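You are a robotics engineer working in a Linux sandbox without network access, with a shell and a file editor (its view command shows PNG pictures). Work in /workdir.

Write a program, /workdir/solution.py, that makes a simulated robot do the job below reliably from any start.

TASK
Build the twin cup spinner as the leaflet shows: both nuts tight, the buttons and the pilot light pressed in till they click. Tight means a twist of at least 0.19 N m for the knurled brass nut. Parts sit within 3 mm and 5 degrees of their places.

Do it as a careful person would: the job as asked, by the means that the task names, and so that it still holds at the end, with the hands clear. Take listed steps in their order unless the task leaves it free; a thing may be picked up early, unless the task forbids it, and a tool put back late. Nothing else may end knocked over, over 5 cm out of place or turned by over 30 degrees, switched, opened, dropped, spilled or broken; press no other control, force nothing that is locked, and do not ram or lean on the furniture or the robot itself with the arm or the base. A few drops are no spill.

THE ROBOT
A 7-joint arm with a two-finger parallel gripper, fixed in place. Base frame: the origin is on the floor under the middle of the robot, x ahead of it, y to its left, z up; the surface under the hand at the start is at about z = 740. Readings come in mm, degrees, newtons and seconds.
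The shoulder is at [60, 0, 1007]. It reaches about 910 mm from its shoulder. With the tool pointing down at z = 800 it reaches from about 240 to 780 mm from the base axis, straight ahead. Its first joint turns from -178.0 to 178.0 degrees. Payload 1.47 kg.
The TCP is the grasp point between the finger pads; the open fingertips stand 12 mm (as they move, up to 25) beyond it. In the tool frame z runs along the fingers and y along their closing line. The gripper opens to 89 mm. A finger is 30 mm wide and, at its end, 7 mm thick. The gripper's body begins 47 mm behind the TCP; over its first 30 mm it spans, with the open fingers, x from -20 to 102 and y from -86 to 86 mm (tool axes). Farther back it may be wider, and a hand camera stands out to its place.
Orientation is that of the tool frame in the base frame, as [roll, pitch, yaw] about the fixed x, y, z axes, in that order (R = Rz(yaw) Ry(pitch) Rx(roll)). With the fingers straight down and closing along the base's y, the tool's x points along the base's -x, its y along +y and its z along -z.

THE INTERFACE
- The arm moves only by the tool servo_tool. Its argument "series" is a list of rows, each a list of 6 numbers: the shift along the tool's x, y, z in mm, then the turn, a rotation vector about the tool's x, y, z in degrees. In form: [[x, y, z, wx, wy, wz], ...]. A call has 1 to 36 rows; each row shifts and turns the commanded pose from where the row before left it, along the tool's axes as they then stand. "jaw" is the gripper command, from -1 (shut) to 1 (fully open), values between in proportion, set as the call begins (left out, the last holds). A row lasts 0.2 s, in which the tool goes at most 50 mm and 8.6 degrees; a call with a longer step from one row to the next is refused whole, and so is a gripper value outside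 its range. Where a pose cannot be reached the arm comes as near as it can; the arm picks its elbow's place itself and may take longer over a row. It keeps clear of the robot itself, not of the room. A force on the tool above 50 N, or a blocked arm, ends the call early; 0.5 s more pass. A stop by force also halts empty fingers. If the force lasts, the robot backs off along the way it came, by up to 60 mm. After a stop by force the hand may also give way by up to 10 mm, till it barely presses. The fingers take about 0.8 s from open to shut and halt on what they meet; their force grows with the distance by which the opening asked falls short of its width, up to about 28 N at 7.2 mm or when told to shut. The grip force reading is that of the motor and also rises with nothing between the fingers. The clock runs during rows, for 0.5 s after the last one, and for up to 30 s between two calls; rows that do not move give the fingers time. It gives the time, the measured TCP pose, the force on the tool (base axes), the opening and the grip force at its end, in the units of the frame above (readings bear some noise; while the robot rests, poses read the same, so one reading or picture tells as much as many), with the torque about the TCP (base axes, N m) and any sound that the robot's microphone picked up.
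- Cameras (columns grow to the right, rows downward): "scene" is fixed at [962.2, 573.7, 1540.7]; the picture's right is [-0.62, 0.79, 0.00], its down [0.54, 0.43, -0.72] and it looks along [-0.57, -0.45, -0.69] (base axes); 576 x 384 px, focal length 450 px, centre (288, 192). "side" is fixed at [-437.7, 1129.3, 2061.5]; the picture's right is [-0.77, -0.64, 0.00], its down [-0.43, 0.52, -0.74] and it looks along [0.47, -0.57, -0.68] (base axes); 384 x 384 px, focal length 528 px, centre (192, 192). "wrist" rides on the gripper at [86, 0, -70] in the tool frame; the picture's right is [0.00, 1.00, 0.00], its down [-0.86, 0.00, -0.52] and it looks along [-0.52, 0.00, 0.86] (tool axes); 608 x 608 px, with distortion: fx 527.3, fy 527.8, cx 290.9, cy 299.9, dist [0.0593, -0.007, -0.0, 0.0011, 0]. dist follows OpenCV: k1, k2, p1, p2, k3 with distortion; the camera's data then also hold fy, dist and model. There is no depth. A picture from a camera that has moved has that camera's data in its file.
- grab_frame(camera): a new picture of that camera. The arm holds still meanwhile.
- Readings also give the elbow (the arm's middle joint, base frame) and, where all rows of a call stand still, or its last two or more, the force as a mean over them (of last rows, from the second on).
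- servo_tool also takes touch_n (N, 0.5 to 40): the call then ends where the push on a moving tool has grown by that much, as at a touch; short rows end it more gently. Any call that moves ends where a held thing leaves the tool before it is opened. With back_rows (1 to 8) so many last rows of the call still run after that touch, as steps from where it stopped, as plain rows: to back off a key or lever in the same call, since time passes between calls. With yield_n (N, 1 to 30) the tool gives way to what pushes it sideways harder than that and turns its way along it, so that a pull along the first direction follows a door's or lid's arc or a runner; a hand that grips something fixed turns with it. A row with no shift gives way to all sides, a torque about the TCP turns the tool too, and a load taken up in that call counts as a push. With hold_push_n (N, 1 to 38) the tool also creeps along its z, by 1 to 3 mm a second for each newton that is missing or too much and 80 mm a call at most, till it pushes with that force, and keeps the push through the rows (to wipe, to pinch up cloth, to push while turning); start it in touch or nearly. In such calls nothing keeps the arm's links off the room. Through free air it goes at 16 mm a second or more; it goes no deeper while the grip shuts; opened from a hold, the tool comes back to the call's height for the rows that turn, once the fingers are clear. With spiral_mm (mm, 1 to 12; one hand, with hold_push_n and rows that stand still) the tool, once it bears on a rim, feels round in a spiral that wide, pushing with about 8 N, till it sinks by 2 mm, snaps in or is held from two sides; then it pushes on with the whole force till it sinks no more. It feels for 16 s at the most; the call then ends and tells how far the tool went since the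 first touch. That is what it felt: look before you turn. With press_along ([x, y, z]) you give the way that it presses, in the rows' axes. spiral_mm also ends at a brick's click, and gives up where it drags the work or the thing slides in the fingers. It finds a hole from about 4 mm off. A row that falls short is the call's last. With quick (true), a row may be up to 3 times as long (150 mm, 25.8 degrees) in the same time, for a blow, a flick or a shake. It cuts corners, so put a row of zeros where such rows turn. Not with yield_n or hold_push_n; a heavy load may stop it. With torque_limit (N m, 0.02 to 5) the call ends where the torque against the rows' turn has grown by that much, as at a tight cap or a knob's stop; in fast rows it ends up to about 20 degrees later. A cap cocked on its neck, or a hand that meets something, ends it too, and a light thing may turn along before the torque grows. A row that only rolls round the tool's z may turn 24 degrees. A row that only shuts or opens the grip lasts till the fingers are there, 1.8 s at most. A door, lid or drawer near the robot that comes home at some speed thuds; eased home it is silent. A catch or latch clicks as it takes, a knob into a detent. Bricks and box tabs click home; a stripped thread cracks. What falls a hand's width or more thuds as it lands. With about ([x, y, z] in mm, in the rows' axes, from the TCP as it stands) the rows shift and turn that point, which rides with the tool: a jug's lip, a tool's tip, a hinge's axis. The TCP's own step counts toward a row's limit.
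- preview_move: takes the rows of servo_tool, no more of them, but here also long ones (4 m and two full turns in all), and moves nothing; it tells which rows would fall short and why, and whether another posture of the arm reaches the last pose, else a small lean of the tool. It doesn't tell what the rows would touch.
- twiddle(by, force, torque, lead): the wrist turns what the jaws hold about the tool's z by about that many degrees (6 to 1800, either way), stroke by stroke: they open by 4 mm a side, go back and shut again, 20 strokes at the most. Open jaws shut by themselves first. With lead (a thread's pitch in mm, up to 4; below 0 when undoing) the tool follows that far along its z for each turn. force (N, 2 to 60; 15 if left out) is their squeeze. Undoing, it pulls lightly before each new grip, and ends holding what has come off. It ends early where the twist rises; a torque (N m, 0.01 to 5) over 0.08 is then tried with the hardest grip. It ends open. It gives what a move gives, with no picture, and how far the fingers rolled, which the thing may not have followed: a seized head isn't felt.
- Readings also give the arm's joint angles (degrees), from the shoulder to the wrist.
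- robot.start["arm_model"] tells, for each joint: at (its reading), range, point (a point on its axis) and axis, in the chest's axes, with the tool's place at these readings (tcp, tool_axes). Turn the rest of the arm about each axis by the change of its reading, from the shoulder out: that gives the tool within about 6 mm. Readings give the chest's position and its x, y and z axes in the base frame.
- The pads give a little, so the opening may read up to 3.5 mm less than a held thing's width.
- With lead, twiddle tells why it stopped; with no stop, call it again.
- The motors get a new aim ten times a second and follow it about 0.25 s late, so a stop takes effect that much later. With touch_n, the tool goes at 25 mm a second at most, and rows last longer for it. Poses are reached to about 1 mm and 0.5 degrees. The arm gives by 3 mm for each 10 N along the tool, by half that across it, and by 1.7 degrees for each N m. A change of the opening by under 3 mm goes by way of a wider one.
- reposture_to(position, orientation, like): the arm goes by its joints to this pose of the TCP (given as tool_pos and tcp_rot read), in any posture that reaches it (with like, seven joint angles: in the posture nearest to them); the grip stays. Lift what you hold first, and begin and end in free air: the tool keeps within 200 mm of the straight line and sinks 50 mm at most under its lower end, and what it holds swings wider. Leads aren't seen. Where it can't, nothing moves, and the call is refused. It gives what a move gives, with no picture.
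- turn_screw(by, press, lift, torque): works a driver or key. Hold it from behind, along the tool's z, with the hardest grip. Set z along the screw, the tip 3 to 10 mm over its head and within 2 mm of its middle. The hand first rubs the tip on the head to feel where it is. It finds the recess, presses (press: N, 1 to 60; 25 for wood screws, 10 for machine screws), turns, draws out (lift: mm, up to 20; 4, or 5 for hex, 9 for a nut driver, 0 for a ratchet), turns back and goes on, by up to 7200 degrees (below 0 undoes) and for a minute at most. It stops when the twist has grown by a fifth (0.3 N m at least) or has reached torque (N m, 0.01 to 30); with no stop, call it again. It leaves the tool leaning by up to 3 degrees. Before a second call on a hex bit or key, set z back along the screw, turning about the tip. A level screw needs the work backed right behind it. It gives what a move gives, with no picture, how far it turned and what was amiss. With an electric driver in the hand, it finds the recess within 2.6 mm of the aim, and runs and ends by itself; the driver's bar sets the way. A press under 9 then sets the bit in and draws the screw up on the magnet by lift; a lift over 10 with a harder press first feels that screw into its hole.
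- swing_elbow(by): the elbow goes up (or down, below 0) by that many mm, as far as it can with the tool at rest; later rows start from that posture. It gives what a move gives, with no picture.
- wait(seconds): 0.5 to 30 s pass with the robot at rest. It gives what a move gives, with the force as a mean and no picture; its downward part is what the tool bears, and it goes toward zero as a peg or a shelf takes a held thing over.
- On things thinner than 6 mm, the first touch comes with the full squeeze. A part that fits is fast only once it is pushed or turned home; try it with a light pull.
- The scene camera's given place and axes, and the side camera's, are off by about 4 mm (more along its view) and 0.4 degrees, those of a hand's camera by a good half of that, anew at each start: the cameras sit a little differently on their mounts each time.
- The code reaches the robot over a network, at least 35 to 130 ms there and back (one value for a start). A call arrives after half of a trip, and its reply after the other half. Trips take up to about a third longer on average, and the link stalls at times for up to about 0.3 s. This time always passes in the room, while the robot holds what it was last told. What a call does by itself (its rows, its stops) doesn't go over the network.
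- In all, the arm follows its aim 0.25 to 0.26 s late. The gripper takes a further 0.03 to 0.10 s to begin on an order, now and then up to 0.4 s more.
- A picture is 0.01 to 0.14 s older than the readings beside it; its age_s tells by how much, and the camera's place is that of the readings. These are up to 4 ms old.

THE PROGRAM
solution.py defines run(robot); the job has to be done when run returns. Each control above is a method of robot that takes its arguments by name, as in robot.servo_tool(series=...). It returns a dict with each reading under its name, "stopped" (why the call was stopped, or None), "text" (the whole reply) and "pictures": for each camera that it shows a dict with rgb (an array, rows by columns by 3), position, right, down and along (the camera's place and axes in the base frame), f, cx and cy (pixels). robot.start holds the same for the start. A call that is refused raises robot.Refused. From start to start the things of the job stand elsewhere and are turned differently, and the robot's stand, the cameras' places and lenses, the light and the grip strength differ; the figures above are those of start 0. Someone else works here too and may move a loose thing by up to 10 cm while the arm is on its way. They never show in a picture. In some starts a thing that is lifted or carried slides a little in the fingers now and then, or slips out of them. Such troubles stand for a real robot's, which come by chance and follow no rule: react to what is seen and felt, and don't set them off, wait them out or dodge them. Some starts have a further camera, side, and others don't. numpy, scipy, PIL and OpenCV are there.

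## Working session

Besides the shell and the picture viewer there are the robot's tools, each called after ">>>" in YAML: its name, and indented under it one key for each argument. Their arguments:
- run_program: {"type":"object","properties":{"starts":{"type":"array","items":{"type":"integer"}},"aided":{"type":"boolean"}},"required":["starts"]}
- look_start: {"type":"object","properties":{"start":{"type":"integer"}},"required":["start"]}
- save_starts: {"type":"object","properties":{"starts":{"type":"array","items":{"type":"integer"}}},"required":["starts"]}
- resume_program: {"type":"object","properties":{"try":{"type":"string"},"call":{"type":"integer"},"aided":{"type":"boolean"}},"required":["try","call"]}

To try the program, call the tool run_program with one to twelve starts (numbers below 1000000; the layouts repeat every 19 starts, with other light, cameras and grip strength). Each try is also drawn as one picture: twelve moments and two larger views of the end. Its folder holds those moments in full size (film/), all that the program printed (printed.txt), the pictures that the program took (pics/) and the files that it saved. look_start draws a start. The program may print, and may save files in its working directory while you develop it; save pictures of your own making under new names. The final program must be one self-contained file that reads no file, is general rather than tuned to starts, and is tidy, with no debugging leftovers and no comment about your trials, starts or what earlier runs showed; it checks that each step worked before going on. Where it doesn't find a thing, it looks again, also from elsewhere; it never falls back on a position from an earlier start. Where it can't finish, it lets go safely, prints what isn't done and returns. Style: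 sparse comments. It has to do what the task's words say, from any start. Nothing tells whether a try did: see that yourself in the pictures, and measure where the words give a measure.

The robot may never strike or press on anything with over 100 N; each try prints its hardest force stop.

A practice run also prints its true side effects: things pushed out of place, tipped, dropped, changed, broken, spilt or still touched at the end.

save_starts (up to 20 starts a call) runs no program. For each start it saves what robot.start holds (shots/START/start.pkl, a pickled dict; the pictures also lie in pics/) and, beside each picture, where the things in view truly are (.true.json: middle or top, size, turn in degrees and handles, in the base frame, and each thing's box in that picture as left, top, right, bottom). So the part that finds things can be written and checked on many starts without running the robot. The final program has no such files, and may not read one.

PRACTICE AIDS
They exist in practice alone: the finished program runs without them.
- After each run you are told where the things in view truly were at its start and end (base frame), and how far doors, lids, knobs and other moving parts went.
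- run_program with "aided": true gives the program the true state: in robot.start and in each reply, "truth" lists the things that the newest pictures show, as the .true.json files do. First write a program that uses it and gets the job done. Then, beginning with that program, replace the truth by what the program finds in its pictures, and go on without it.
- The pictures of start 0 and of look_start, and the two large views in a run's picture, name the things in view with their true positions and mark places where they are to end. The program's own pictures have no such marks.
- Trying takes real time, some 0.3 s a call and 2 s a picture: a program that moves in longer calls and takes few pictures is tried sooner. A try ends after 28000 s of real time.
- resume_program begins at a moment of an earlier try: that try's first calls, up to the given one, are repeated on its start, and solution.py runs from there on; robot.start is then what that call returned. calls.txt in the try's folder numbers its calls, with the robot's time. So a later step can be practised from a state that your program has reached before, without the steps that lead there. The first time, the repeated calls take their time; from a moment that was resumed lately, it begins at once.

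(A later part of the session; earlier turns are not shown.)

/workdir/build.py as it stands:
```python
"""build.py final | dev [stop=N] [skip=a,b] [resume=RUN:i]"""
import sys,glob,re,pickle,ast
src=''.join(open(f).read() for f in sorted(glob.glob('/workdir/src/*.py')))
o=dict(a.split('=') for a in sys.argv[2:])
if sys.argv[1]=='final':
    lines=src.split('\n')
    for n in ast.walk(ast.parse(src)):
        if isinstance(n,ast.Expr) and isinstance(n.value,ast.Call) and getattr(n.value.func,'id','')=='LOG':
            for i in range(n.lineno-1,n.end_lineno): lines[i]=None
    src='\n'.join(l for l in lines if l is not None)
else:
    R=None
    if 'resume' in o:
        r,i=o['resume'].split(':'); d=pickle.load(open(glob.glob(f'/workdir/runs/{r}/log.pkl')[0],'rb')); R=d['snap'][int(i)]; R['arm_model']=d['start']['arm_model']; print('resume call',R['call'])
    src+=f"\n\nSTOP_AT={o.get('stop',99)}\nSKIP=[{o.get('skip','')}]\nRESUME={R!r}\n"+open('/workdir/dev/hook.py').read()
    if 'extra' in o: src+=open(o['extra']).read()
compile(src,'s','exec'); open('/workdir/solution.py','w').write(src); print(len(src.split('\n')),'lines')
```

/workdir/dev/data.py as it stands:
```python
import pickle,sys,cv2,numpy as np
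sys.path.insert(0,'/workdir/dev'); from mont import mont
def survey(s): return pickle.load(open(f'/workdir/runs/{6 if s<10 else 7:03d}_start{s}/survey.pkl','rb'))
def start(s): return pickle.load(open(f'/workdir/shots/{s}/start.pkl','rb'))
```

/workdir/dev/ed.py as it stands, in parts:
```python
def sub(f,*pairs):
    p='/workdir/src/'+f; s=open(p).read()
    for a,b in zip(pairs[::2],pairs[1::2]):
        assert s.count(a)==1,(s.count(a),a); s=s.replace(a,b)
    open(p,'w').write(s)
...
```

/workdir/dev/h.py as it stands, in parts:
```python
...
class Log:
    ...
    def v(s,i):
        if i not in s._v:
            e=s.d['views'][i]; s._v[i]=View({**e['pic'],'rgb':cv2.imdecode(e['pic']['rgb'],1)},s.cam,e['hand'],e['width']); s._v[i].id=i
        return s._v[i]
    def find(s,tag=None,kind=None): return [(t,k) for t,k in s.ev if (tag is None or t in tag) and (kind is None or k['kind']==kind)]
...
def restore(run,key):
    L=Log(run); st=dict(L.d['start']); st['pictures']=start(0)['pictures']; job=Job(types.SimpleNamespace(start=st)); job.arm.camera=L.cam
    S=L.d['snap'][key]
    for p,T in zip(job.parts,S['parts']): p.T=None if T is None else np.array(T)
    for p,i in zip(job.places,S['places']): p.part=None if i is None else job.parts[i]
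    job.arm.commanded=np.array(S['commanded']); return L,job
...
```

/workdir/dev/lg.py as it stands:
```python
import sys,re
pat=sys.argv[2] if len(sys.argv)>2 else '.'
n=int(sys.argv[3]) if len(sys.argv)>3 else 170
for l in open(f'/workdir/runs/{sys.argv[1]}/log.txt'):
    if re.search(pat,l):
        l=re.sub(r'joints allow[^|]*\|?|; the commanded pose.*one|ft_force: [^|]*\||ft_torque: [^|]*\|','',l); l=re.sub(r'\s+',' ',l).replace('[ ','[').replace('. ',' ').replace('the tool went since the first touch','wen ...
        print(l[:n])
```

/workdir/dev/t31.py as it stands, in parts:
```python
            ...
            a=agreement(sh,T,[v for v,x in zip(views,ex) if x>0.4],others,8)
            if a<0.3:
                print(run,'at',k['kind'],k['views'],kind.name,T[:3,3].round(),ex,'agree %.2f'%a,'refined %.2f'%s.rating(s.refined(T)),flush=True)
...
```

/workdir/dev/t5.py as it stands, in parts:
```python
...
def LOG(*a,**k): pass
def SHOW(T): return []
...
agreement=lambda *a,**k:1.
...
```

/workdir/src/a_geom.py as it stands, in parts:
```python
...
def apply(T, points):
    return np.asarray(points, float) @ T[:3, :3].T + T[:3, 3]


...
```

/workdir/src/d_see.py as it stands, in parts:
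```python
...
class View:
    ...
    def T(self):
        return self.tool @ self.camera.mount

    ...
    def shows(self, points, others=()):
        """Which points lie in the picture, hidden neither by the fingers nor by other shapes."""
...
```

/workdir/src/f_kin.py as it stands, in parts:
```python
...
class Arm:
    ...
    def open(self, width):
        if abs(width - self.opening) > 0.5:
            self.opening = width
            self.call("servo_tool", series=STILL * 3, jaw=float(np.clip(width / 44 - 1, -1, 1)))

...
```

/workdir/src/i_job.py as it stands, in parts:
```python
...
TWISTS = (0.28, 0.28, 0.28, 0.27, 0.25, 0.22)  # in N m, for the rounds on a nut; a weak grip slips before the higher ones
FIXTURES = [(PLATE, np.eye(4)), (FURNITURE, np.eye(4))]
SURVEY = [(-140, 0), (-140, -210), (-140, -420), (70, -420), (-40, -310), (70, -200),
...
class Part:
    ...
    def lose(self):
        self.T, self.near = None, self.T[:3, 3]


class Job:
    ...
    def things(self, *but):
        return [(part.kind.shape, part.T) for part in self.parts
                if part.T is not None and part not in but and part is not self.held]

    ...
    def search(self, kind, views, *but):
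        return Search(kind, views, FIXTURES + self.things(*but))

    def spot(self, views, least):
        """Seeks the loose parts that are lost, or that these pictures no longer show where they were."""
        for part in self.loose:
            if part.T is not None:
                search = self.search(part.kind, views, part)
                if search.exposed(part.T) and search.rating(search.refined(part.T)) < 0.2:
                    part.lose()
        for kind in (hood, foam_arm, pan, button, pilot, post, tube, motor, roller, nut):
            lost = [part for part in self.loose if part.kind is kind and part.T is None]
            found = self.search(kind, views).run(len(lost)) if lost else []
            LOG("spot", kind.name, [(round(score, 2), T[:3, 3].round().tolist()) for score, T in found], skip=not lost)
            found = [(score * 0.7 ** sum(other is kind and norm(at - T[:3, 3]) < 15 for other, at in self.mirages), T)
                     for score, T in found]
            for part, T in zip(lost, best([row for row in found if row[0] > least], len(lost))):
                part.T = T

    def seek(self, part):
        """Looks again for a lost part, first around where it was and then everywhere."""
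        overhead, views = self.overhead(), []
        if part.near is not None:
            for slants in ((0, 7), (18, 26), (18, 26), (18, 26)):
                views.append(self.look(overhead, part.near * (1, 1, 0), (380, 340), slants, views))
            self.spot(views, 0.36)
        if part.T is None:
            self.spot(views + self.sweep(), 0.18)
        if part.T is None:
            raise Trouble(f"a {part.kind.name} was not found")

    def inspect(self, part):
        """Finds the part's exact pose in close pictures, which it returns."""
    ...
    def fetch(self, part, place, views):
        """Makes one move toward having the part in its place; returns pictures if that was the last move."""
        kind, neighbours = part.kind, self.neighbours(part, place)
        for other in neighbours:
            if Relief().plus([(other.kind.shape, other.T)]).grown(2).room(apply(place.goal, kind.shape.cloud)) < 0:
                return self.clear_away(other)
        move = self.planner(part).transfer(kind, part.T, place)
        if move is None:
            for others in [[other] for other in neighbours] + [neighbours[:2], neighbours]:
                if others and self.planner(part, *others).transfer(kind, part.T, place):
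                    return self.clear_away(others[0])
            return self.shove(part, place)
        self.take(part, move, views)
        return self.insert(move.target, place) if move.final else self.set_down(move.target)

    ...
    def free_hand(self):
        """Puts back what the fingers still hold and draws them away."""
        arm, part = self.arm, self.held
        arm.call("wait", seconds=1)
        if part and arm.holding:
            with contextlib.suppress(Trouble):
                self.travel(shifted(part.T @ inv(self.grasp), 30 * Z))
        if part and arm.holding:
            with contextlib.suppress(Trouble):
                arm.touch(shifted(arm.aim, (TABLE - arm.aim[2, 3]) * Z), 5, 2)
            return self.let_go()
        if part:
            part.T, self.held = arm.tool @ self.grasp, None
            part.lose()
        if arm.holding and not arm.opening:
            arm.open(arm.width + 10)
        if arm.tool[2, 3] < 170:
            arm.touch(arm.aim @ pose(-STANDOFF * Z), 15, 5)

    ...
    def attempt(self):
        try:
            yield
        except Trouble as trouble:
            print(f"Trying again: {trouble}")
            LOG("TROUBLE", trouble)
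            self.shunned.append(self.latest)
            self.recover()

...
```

```bash
cd /workdir && export OMP_NUM_THREADS=1 OPENBLAS_NUM_THREADS=1 && cat dev/falls.py; python3 dev/falls.py 20 | cut -c1-200 | tail -30; cat dev/ed.py; cat dev/t5.py
```

```text
import glob,re,sys
exec(open('/workdir/dev/h.py').read())
num=lambda s:np.array(re.findall(r'-?[\d.]+(?:e[-+]\d+)?',s),float)
for f in sorted(glob.glob('/workdir/runs/*/log.txt')):
    run=f.split('/')[-2]
    if int(run[:3])<int(sys.argv[1]): continue
    ls=open(f,errors='ignore').read().split('\n'); calls={int(l.split()[0]):(float(l.split()[1]),l.split()[3]) for l in open(f.replace('log.txt','calls.txt')) if l[0].isdigit()}
    for i,l in enumerate(ls):
        m=re.search(r'\] plan ([a-z ]+) (True|False) \[(.*?)\] \[(.*?)\]',l)
        if m: kind=m.group(1); a,b=num(m.group(3)),num(m.group(4))
        real='TROUBLE' in l and 'left the tool' in l
        if real or (len(sys.argv)>2 and ' DROP ' in l):
            n=int(l[1:].split('|')[0]); end=None
            for k in ls[i+1:i+30]:
                m=re.search(r'\] inspect '+kind+r' \[(.*?)\] ([\d.]+)',k)
                if m and float(m.group(2))>.38: end=num(m.group(1)); break
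                if 'not found' in k: break
            at=num(l.split('[')[-1])[:3].round().astype(int) if not real else '%s %.1fs'%(calls[n][1][:5],calls[n][0]-calls[n-1][0])
            print(run[1:].replace('start',''),kind.split()[-1],a[:3].round().astype(int),'>',b[:3].round().astype(int),at,'end',None if end is None else end.round().astype(int))
20_40 motor [116 335  59] > [ 42 107  95] repos 1.2s end [115 334  26   0   0 -90]
20_40 nut [-223   88   20] > [-134 -248   33] repos 2.5s end [-137 -116    7    0    0  148]
20_53 motor [171 339  43] > [ 42 103  92] repos 2.1s end [ 195  368   26   45  -90 -134]
20_53 nut [ 92 436  21] > [-147  300   30] repos 1.1s end [242 454   0   0 -90 -95]
20_54 hood [-100  551   79] > [-152  562   92] repos 1.9s end [-103  568   36 -180    0  176]
21_38 button [  8 307  33] > [ 37 124 130] repos 2.0s end [ 41 164  10   0   0  -5]
21_38 button [-45 250  33] > [ 37 124 130] servo 0.8s end [ 17 167  10   0   0  -8]
21_39 arm [  95 -247   50] > [-42  21  84] wait 1.6s end [  52 -285   41  -36  -88  124]
21_42 button [-183  235   34] > [-33 126 130] repos 2.3s end [-80 247  11   0   0   8]
21_51 arm [  15 -248   46] > [41 21 81] repos 0.8s end [  15 -287   31  -93  -44 -178]
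def sub(f,*pairs):
    p='/workdir/src/'+f; s=open(p).read()
    for a,b in zip(pairs[::2],pairs[1::2]):
        assert s.count(a)==1,(s.count(a),a); s=s.replace(a,b)
    open(p,'w').write(s)
def swap(f,a,b,new):
    """replace from marker a up to (not including) marker b"""
    p='/workdir/src/'+f; s=open(p).read(); i=s.index(a); j=s.index(b,i+1) if b else len(s)
    open(p,'w').write(s[:i]+new+s[j:])
# dry run of the whole job with a kinematic robot and perfect sight
exec(open('/workdir/dev/h.py').read())
def LOG(*a,**k): pass
def SHOW(T): return []
def TEXT(T): return 0
INL=[]
BASE=Relief().plus(FIXTURES)
def snap(part):
    k,T=part.kind,part.T
    if k in(pan,post,hood,nut) and T[2,2]<-.5: T=T@pose(R=FLIP)
    up=max((k.rests@k.turns).reshape(-1,3),key=lambda up:T[2,:3]@up)
    if angle(T[:3,:3]@up,Z)<(10 if k.shape.radius<40 else 3):
        T=pose(T[:3,3],swing(T[:3,:3]@up,Z)@T[:3,:3]); r=BASE.room(apply(T,k.shape.cloud))
        if abs(r)<4 or k is nut: T=shifted(T,-r*Z)
    part.T=T
def settle(part):
    k,T=part.kind,part.T; ups=(k.rests@k.turns).reshape(-1,3)
    if k is pan and T[2,2]**2>.1: ups=[Z,-Z]
    up=max(ups,key=lambda up:T[2,:3]@up)
    T=pose(T[:3,3],swing(T[:3,:3]@up,Z)@T[:3,:3]); part.T=shifted(T,-BASE.room(apply(T,k.shape.cloud))*Z)
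fit=lambda shape,T,*a,**k:T
agreement=lambda *a,**k:1.
in_fingers=lambda kind,g,v:(g,1.)
Search.__init__=lambda s,*a:None
Search.settle=lambda s,T:(T,1.,99)
def mock(job):
    job.notes=[]; arm=job.arm; K=arm.kinematics; arm.reading=dict(arm.reading,stopped=None)
    def put(T,q):
        arm.commanded=T; arm.reading.update({'tool_pos':T[:3,3],'tcp_rot':Rotation.from_matrix(T[:3,:3]).as_euler('xyz',degrees=True),'joint angles':np.degrees(q)})
    T=arm.camera.work@pose((-60,0,300),FLIP); put(T,K.solve([T])[0][0])
    def follow(path,step,**o):
        for T in paced([arm.aim,*path],40):
            T=arm.camera.work@T; q,r=K.solve([T],seed=arm.joints,spare=0)
            if gap(K.forward(q)[0][0],T)[0]>3: job.notes.append('SHORT%s'%np.degrees(q[0]).round()); job.odd=True; raise Trouble('short')
            put(T,q[0])
        return False
    def reposture(g): put(arm.camera.work@g,arm.solve([g])[0][0])
    def open_(w): arm.opening=w; arm.reading['width']=w or job.w
    def feel(c,**k):
        if 'about' in k: job.notes.append('WIND'); job.odd=True
        return 'torque asked for'
    arm.follow,arm.reposture,arm.open,arm.feel,arm.call=follow,reposture,open_,feel,lambda *a,**k:None
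    def twist(d,l): job.notes.append('WIND'); job.odd=True; follow([pose(arm.aim[:3,3],turn(Z,-a)@arm.aim[:3,:3]) for a in np.linspace(0,d,9)[1:]],9); return True
    arm.twist=twist
    arm.picture=lambda:types.SimpleNamespace(eye=(arm.tool@arm.camera.mount)[:3,3],tool=arm.tool)
    def take(part,m,views):
        job.cur=part; job.w=m.grip.width; job.notes.append('%s(%s w%d+%d c%d lean %d>%d up %d)'%(part.kind.name.split()[-1],'F' if m.final else '%d,%d'%tuple(m.target[:2,3]),m.grip.width,m.opening-m.grip.width,m.grip.cost,angle((m.start@m.grip.T)[:3,2],-Z)+.5,angle((m.target@m.grip.T)[:3,2],-Z)+.5,angle(m.target[:3,2],Z)+.5))
        job.odd|= m.grip.cost>100 or len(job.notes)>2; Job.take(job,part,m,views); INL.append((part.kind.name,norm(to_middle(m.start[:3,3])),norm(to_middle(arm.aim[:3,3]))))
    def set_down(T): Job.set_down(job,T); settle(job.cur)
    def push(part,stroke): job.notes.append('SHOVE'); job.odd=True; job.w=0; Job.push(job,part,stroke)
    def press(part,place): job.w=0; arm.heard="snap"; Job.press(job,part,place)
    job.take,job.set_down,job.push,job.press=take,set_down,push,press
    job.lower=lambda tool:arm.move(shifted(tool,PROUD.get(job.held.kind,0)*(tool[2,3]>100)*Z)) or 0
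def solve(job,place,tries=7):
    job.notes.clear(); job.odd=False; t=time.time()
    part=min((p for p in job.loose if p.kind is place.kind),key=lambda p:gap(p.T,place.T)[0]); T=part.T
    for n in range(tries):
        try: job.build(place)
        except Trouble as e:
            job.notes.append('<%s>'%e); job.odd=True; job.shunned.append(job.latest); job.held=None
            if 'no way to take' in str(e): break
        if place.part: break
    ok=bool(place.part)
    if not ok: part.T=place.T; place.part=part
    return ok,'%s %s %s tilt %d: %s %ds'%('  ' if ok else '**',part.kind.name,T[:3,3].round().astype(int),angle(T[:3,2],Z),' '.join(job.notes),time.time()-t)
def prepared(s,i=0):
    job=scene(s,i)[0]; mock(job); ref=scene(0)[0]
    for p,r in list(zip(job.parts,ref.parts))[i:]:
        if p.T is None or p.kind in (roller,post): p.T=r.T
        snap(p)
    return job
if 't5' in sys.argv[0]:
  for s in map(int,sys.argv[1:]):
    job=prepared(s); print(s)
    for p in job.parts:
        if p.precarious: job.notes.clear(); job.odd=0; job.clear_away(p); print('  early',job.notes)
    for place in job.places:
        ok,txt=solve(job,place)
        if job.odd or not ok: print(txt,flush=True)
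  for k in dict.fromkeys(r[0] for r in INL): print(k,np.mean([r[1:] for r in INL if r[0]==k],0),end='; ')
  print(len(INL))
```

```bash
cd /workdir && export OMP_NUM_THREADS=1 OPENBLAS_NUM_THREADS=1 && sed -i 's/>0\.4/>0.25/g; s/<=0\.4/<=0.25/; s/if a<0.3:/if a<0.13:/' dev/t31.py && (python3 dev/t31.py $(ls runs | grep '^021') > /tmp/a.txt 2>&1 &) ; python3 dev/t31.py $(ls runs | grep '^020' | grep -v -e 40 -e 53) $(ls runs | grep '^017') > /tmp/b.txt 2>&1; sleep 5; cat /tmp/a.txt /tmp/b.txt | cut -c1-150 | tail -80
```

```text
021_start38 66 checks 5 s
021_start39 70 checks 2 s
021_start42 at motor [21, 22] nut [-132.  344.    6.] [1.0, 0.0] agree 0.04 refined 0.03
021_start42 at nut [61, 62] nut [-184.  461.    2.] [0.14, 0.57] agree 0.10 refined 0.58
021_start42 at nut [61, 62] roller [-187.  460.   -6.] [0.2, 0.63] agree 0.08 refined 0.00
021_start42 at button [96, 97] roller [-187.  460.   -6.] [0.0, 0.97] agree 0.00 refined 0.00
021_start42 76 checks 3 s
021_start43 at spacer tube [34, 35] hood [ 34. 218.  48.] [0.43, 0.22] agree 0.00 refined 0.00
021_start43 at spacer tube [34, 35] button [116. 406.  11.] [0.0, 0.79] agree 0.03 refined 0.02
021_start43 at spacer tube [41, 42] hood [ 34. 218.  48.] [0.45, 0.47] agree 0.01 refined 0.00
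021_start43 at spacer tube [48, 49] hood [ 34. 218.  48.] [0.43, 0.48] agree 0.01 refined 0.00
021_start43 at hood [60, 61] nut [ 40. 460.  -6.] [0.0, 1.0] agree 0.00 refined 0.00
021_start43 84 checks 3 s
021_start44 91 checks 3 s
021_start45 68 checks 2 s
021_start46 68 checks 2 s
021_start47 71 checks 2 s
021_start51 97 checks 3 s
020_start41 65 checks 5 s
020_start48 75 checks 3 s
020_start49 92 checks 3 s
020_start50 65 checks 2 s
020_start52 80 checks 3 s
020_start54 68 checks 2 s
020_start55 75 checks 3 s
020_start56 68 checks 3 s
017_start30 3 checks 0 s
```

```bash
cd /workdir && python3 dev/lg.py 021_start42 'spot|inspect (nut|roller \[)' 260 | cut -c1-300; cat /tmp/a.txt | tail -3; cat /tmp/b.txt | tail -3
```

```text
[64|88s] spot hood [((0.72), [10.0, 218.0, 48.0])] 
[64|98s] spot foam arm [((0.66), [95.0, -286.0, 30.0]), ((0.65), [15.0, -285.0, 30.0])] 
[64|123s] spot drip pan [((0.67), [-175.0, -429.0, 6.0]), ((0.63), [-178.0, -198.0, 7.0]), ((0.1), [-190.0, -459.0, -6.0])] 
[64|146s] spot button [((0.68), [-75.0, 270.0, 10.0]), ((0.64), [-177.0, 234.0, 11.0])] 
[64|156s] spot pilot light [((0.72), [22.0, 329.0, 10.0])] 
[64|201s] spot roller post [((0.67), [-160.0, -50.0, 23.0]), ((0.63), [-160.0, 20.0, 23.0]), ((0.24), [-187.0, 347.0, 23.0])] 
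[64|253s] spot spacer tube [((0.81), [-80.0, 380.0, 47.0]), ((0.79), [-80.0, 320.0, 46.0]), ((0.24), [-178.0, 229.0, 68.0])] 
[64|342s] spot motor [((0.65), [-24.0, 443.0, 19.0]), ((0.65), [67.0, 465.0, 10.0]), ((0.08), [-182.0, 444.0, 31.0])] 
[64|381s] spot roller [((0.6), [-56.0, -375.0, 14.0]), ((0.55), [-55.0, -255.0, 14.0]), ((0.54), [-56.0, -315.0, 14.0]), ((0.48), [-187.0, 460.0, -6.0]), ((0.18), [-130.0, 343.0, 17.0])] 
[64|486s] spot nut [((0.62), [-132.0, 344.0, 6.0]), ((0.46), [-184.0, 461.0, 2.0]), ((0.15), [-58.0, -191.0, 13.0])] 
[301|868s] inspect nut [-131.9 343.8 7.4 -0 0 1.3] 0.76 17.33 [61, 62] 
[380|1059s] inspect nut [-184.7 460.9 -0.4 180 0 2.5] 0.63 -0.36 [71, 72] 
[384|1062s] inspect nut [-184.9 461 -1.3 -180 0 -0.9] 0.54 -0.56 [71, 72, 73] 
[388|1065s] inspect nut [-185 460.9 -4.8 0 0 0.6] 0.62 1.77 [71, 72, 73, 74] 
[391|1068s] inspect nut [-184.9 460.9 -4.6 0 0 12.1] 0.63 3.81 [71, 72, 73, 74, 75] 
[572|1468s] spot button [((0.7), [-80.0, 246.0, 10.0])] 
[694|1640s] inspect roller [-55.1 -254.8 14.6 -91.2 -83.3 1.2] 0.49 99.00 [128, 129] 
[728|1679s] inspect roller [-54.9 -314.7 14.5 98.6 -82.3 -8.6] 0.57 99.00 [134, 135] 
[765|1721s] inspect roller [-55 -374.9 14.6 -180 -90 -90 ] 0.57 99.00 [140, 141] 
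[799|1763s] inspect roller [-186.3 460.2 -6.3 2.8 -25.5 133.7] 0.00 99.00 [146, 147] 
[815|1774s] spot roller [] 
[876|1824s] spot roller [((0.54), [-55.0, -195.0, 14.0]), ((0.22), [83.0, 118.0, 132.0])] 
[883|1831s] inspect roller [-55.3 -195 13.9 179.9 -90 -90.4] 0.56 99.00 [172, 173] 
021_start47 71 checks 2 s
021_start51 97 checks 3 s
021_start57 70 checks 2 s
020_start55 75 checks 3 s
020_start56 68 checks 3 s
017_start30 3 checks 0 s
```

```bash
cd /workdir && export OMP_NUM_THREADS=1 OPENBLAS_NUM_THREADS=1 && cat > dev/t32.py <<'E'
import sys
exec(open('/workdir/dev/h.py').read())
for run in sys.argv[1:]:
    L,job=restore(run,0); first=L.find(['inspect'])[0][1]['views'][0]
    views=[L.v(i) for i in range(first)]; t0=time.time()
    for p in job.parts:
        if p.kind in (nut,roller): p.T=None
    f=job.search(nut,views).run(3)
    print(run,[(round(float(s),2),T[:3,3].round().astype(int).tolist()) for s,T in f],round(time.time()-t0),flush=True)
E
(timeout 560 python3 dev/t32.py 021_start42 021_start51 021_start38 021_start39 021_start43 021_start44 021_start45 021_start46 > /tmp/a.txt 2>&1 &) ; timeout 560 python3 dev/t32.py $(ls runs | grep '^020') > /tmp/b.txt 2>&1; cat /tmp/a.txt /tmp/b.txt
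```

```text
021_start42 [(0.83, [-185, 461, -6]), (0.62, [-132, 344, 6]), (0.15, [-56, -254, 10]), (0.15, [-58, -371, 13])] 39
021_start51 [(0.77, [-199, 448, -5]), (0.59, [-137, 438, -5]), (0.19, [-57, -372, 11]), (0.14, [-58, -199, 14])] 49
021_start38 [(0.74, [-148, 260, 7]), (0.67, [157, 256, -5]), (0.13, [-57, -191, 13]), (0.11, [-58, -259, 12])] 34
021_start39 [(0.64, [-210, 10, -2]), (0.5, [-214, 331, 0]), (0.2, [-58, -371, 12]), (0.16, [-53, -311, 12])] 35
021_start43 [(0.76, [41, 460, -5]), (0.6, [-99, 243, 7]), (0.14, [-57, -191, 12]), (0.14, [-53, -311, 11])] 38
021_start44 [(0.71, [19, 446, -5]), (0.57, [-209, 145, -3]), (0.16, [-56, -373, 11]), (0.12, [-58, -191, 14])] 48
021_start45 [(0.66, [63, 305, 7]), (0.54, [-209, 96, 0]), (0.18, [-54, -373, 11]), (0.17, [-57, -312, 12])] 47
021_start46 [(0.5, [-40, 380, 7]), (0.4, [-192, 296, 7]), (0.13, [-56, -318, 12]), (0.11, [-53, -192, 13])] 29
020_start40 [(0.59, [-112, 418, 7]), (0.55, [-210, 93, -2]), (0.18, [-55, -373, 12]), (0.17, [-55, -194, 13])] 29
020_start41 [(0.63, [130, 430, -3]), (0.46, [152, 314, 0]), (0.15, [-55, -374, 11]), (0.14, [-55, -253, 13])] 34
020_start48 [(0.7, [-51, 455, -5]), (0.56, [93, 430, -1]), (0.16, [-57, -259, 12]), (0.15, [-56, -193, 13])] 45
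020_start49 [(0.68, [-194, 454, -5]), (0.62, [151, 296, -3]), (0.17, [-57, -257, 10]), (0.15, [-56, -193, 12])] 28
020_start50 [(0.76, [167, 317, -5]), (0.74, [5, 404, 7]), (0.17, [-54, -312, 11]), (0.17, [-53, -191, 13])] 43
020_start52 [(0.76, [-137, 55, 7]), (0.74, [-135, 318, 7]), (0.18, [-56, -373, 10]), (0.16, [-56, -253, 12])] 50
020_start53 [(0.74, [94, 431, -3]), (0.64, [12, 363, 7]), (0.16, [-56, -373, 11]), (0.13, [-57, -251, 13])] 47
020_start54 [(0.8, [60, 352, 7]), (0.58, [-221, 140, 0]), (0.17, [-56, -253, 12]), (0.16, [-56, -192, 13])] 32
020_start55 [(0.74, [-131, 465, -5]), (0.39, [-215, 342, 1]), (0.13, [-53, -258, 13]), (0.12, [-56, -373, 11])] 90
020_start56 [(0.66, [-148, 57, 7]), (0.51, [-216, 155, -5]), (0.16, [-56, -373, 12]), (0.15, [-56, -197, 10])] 30
```

```bash
cd /workdir && export OMP_NUM_THREADS=1 OPENBLAS_NUM_THREADS=1 && cat > /tmp/e.py <<'E'
exec(open('/workdir/dev/ed.py').read())
sub('i_job.py',
"tube, motor, roller, nut):","tube, motor, nut, roller):",
'''    def seek(self, part):
''','''    def absent(self, part, views):
        """Whether the pictures show the spot where a part was, but not the part."""
        shape, others = part.kind.shape, FIXTURES + self.things(part)
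        views = [view for view in views if view.shows(apply(part.T, shape.edge[::5]), others).mean() > 0.25]
        return bool(views) and agreement(shape, part.T, views, others, 8) < 0.06

    def seek(self, part):
''',
'''        kind, neighbours = part.kind, self.neighbours(part, place)
        for other in neighbours:
''','''        for other in self.loose:
            if other.T is not None and self.absent(other, views):
                LOG("absent", other.kind.name, SHOW(other.T))
                other.lose()
                return self.seek(other)
        kind, neighbours = part.kind, self.neighbours(part, place)
        for other in neighbours:
''',
'''        with contextlib.suppress(Trouble):
            self.free_hand()
        if part in self.loose:
            with contextlib.suppress(Trouble):
                self.inspect(part)
        with contextlib.suppress(Trouble):
''','''        with contextlib.suppress(*FAILURES):
            self.free_hand()
        if part in self.loose:
            with contextlib.suppress(*FAILURES):
                self.inspect(part)
        with contextlib.suppress(*FAILURES):
''',
'''        except Trouble as trouble:
            print(f"Trying''','''        except FAILURES as trouble:
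            print(f"Trying''',
'''    except Trouble as trouble:
        print(f"Giving''','''    except FAILURES as trouble:
        print(f"Giving''',
'''FIXTURES = [''','''FAILURES = (Trouble, ArithmeticError, ValueError)  # a fit can break down on a poor picture
FIXTURES = [''')
E
python3 /tmp/e.py; sed -i 's/^Search.settle=.*/&\nJob.absent=lambda *a:False/' dev/t5.py; timeout 300 python3 dev/t5.py 5 | tail; python3 build.py dev
```

```text
5
motor [121.47  34.42]; spacer tube [10.13 10.13]; hood [54.13 54.13]; nut [62.95  0.  ]; pilot light [38.79 38.37]; button [110.52   4.87]; roller post [70.04 34.97]; roller [13.8  0. ]; drip pan [71.85  0.  ]; foam arm [75.07 74.28]; 21
2064 lines
```

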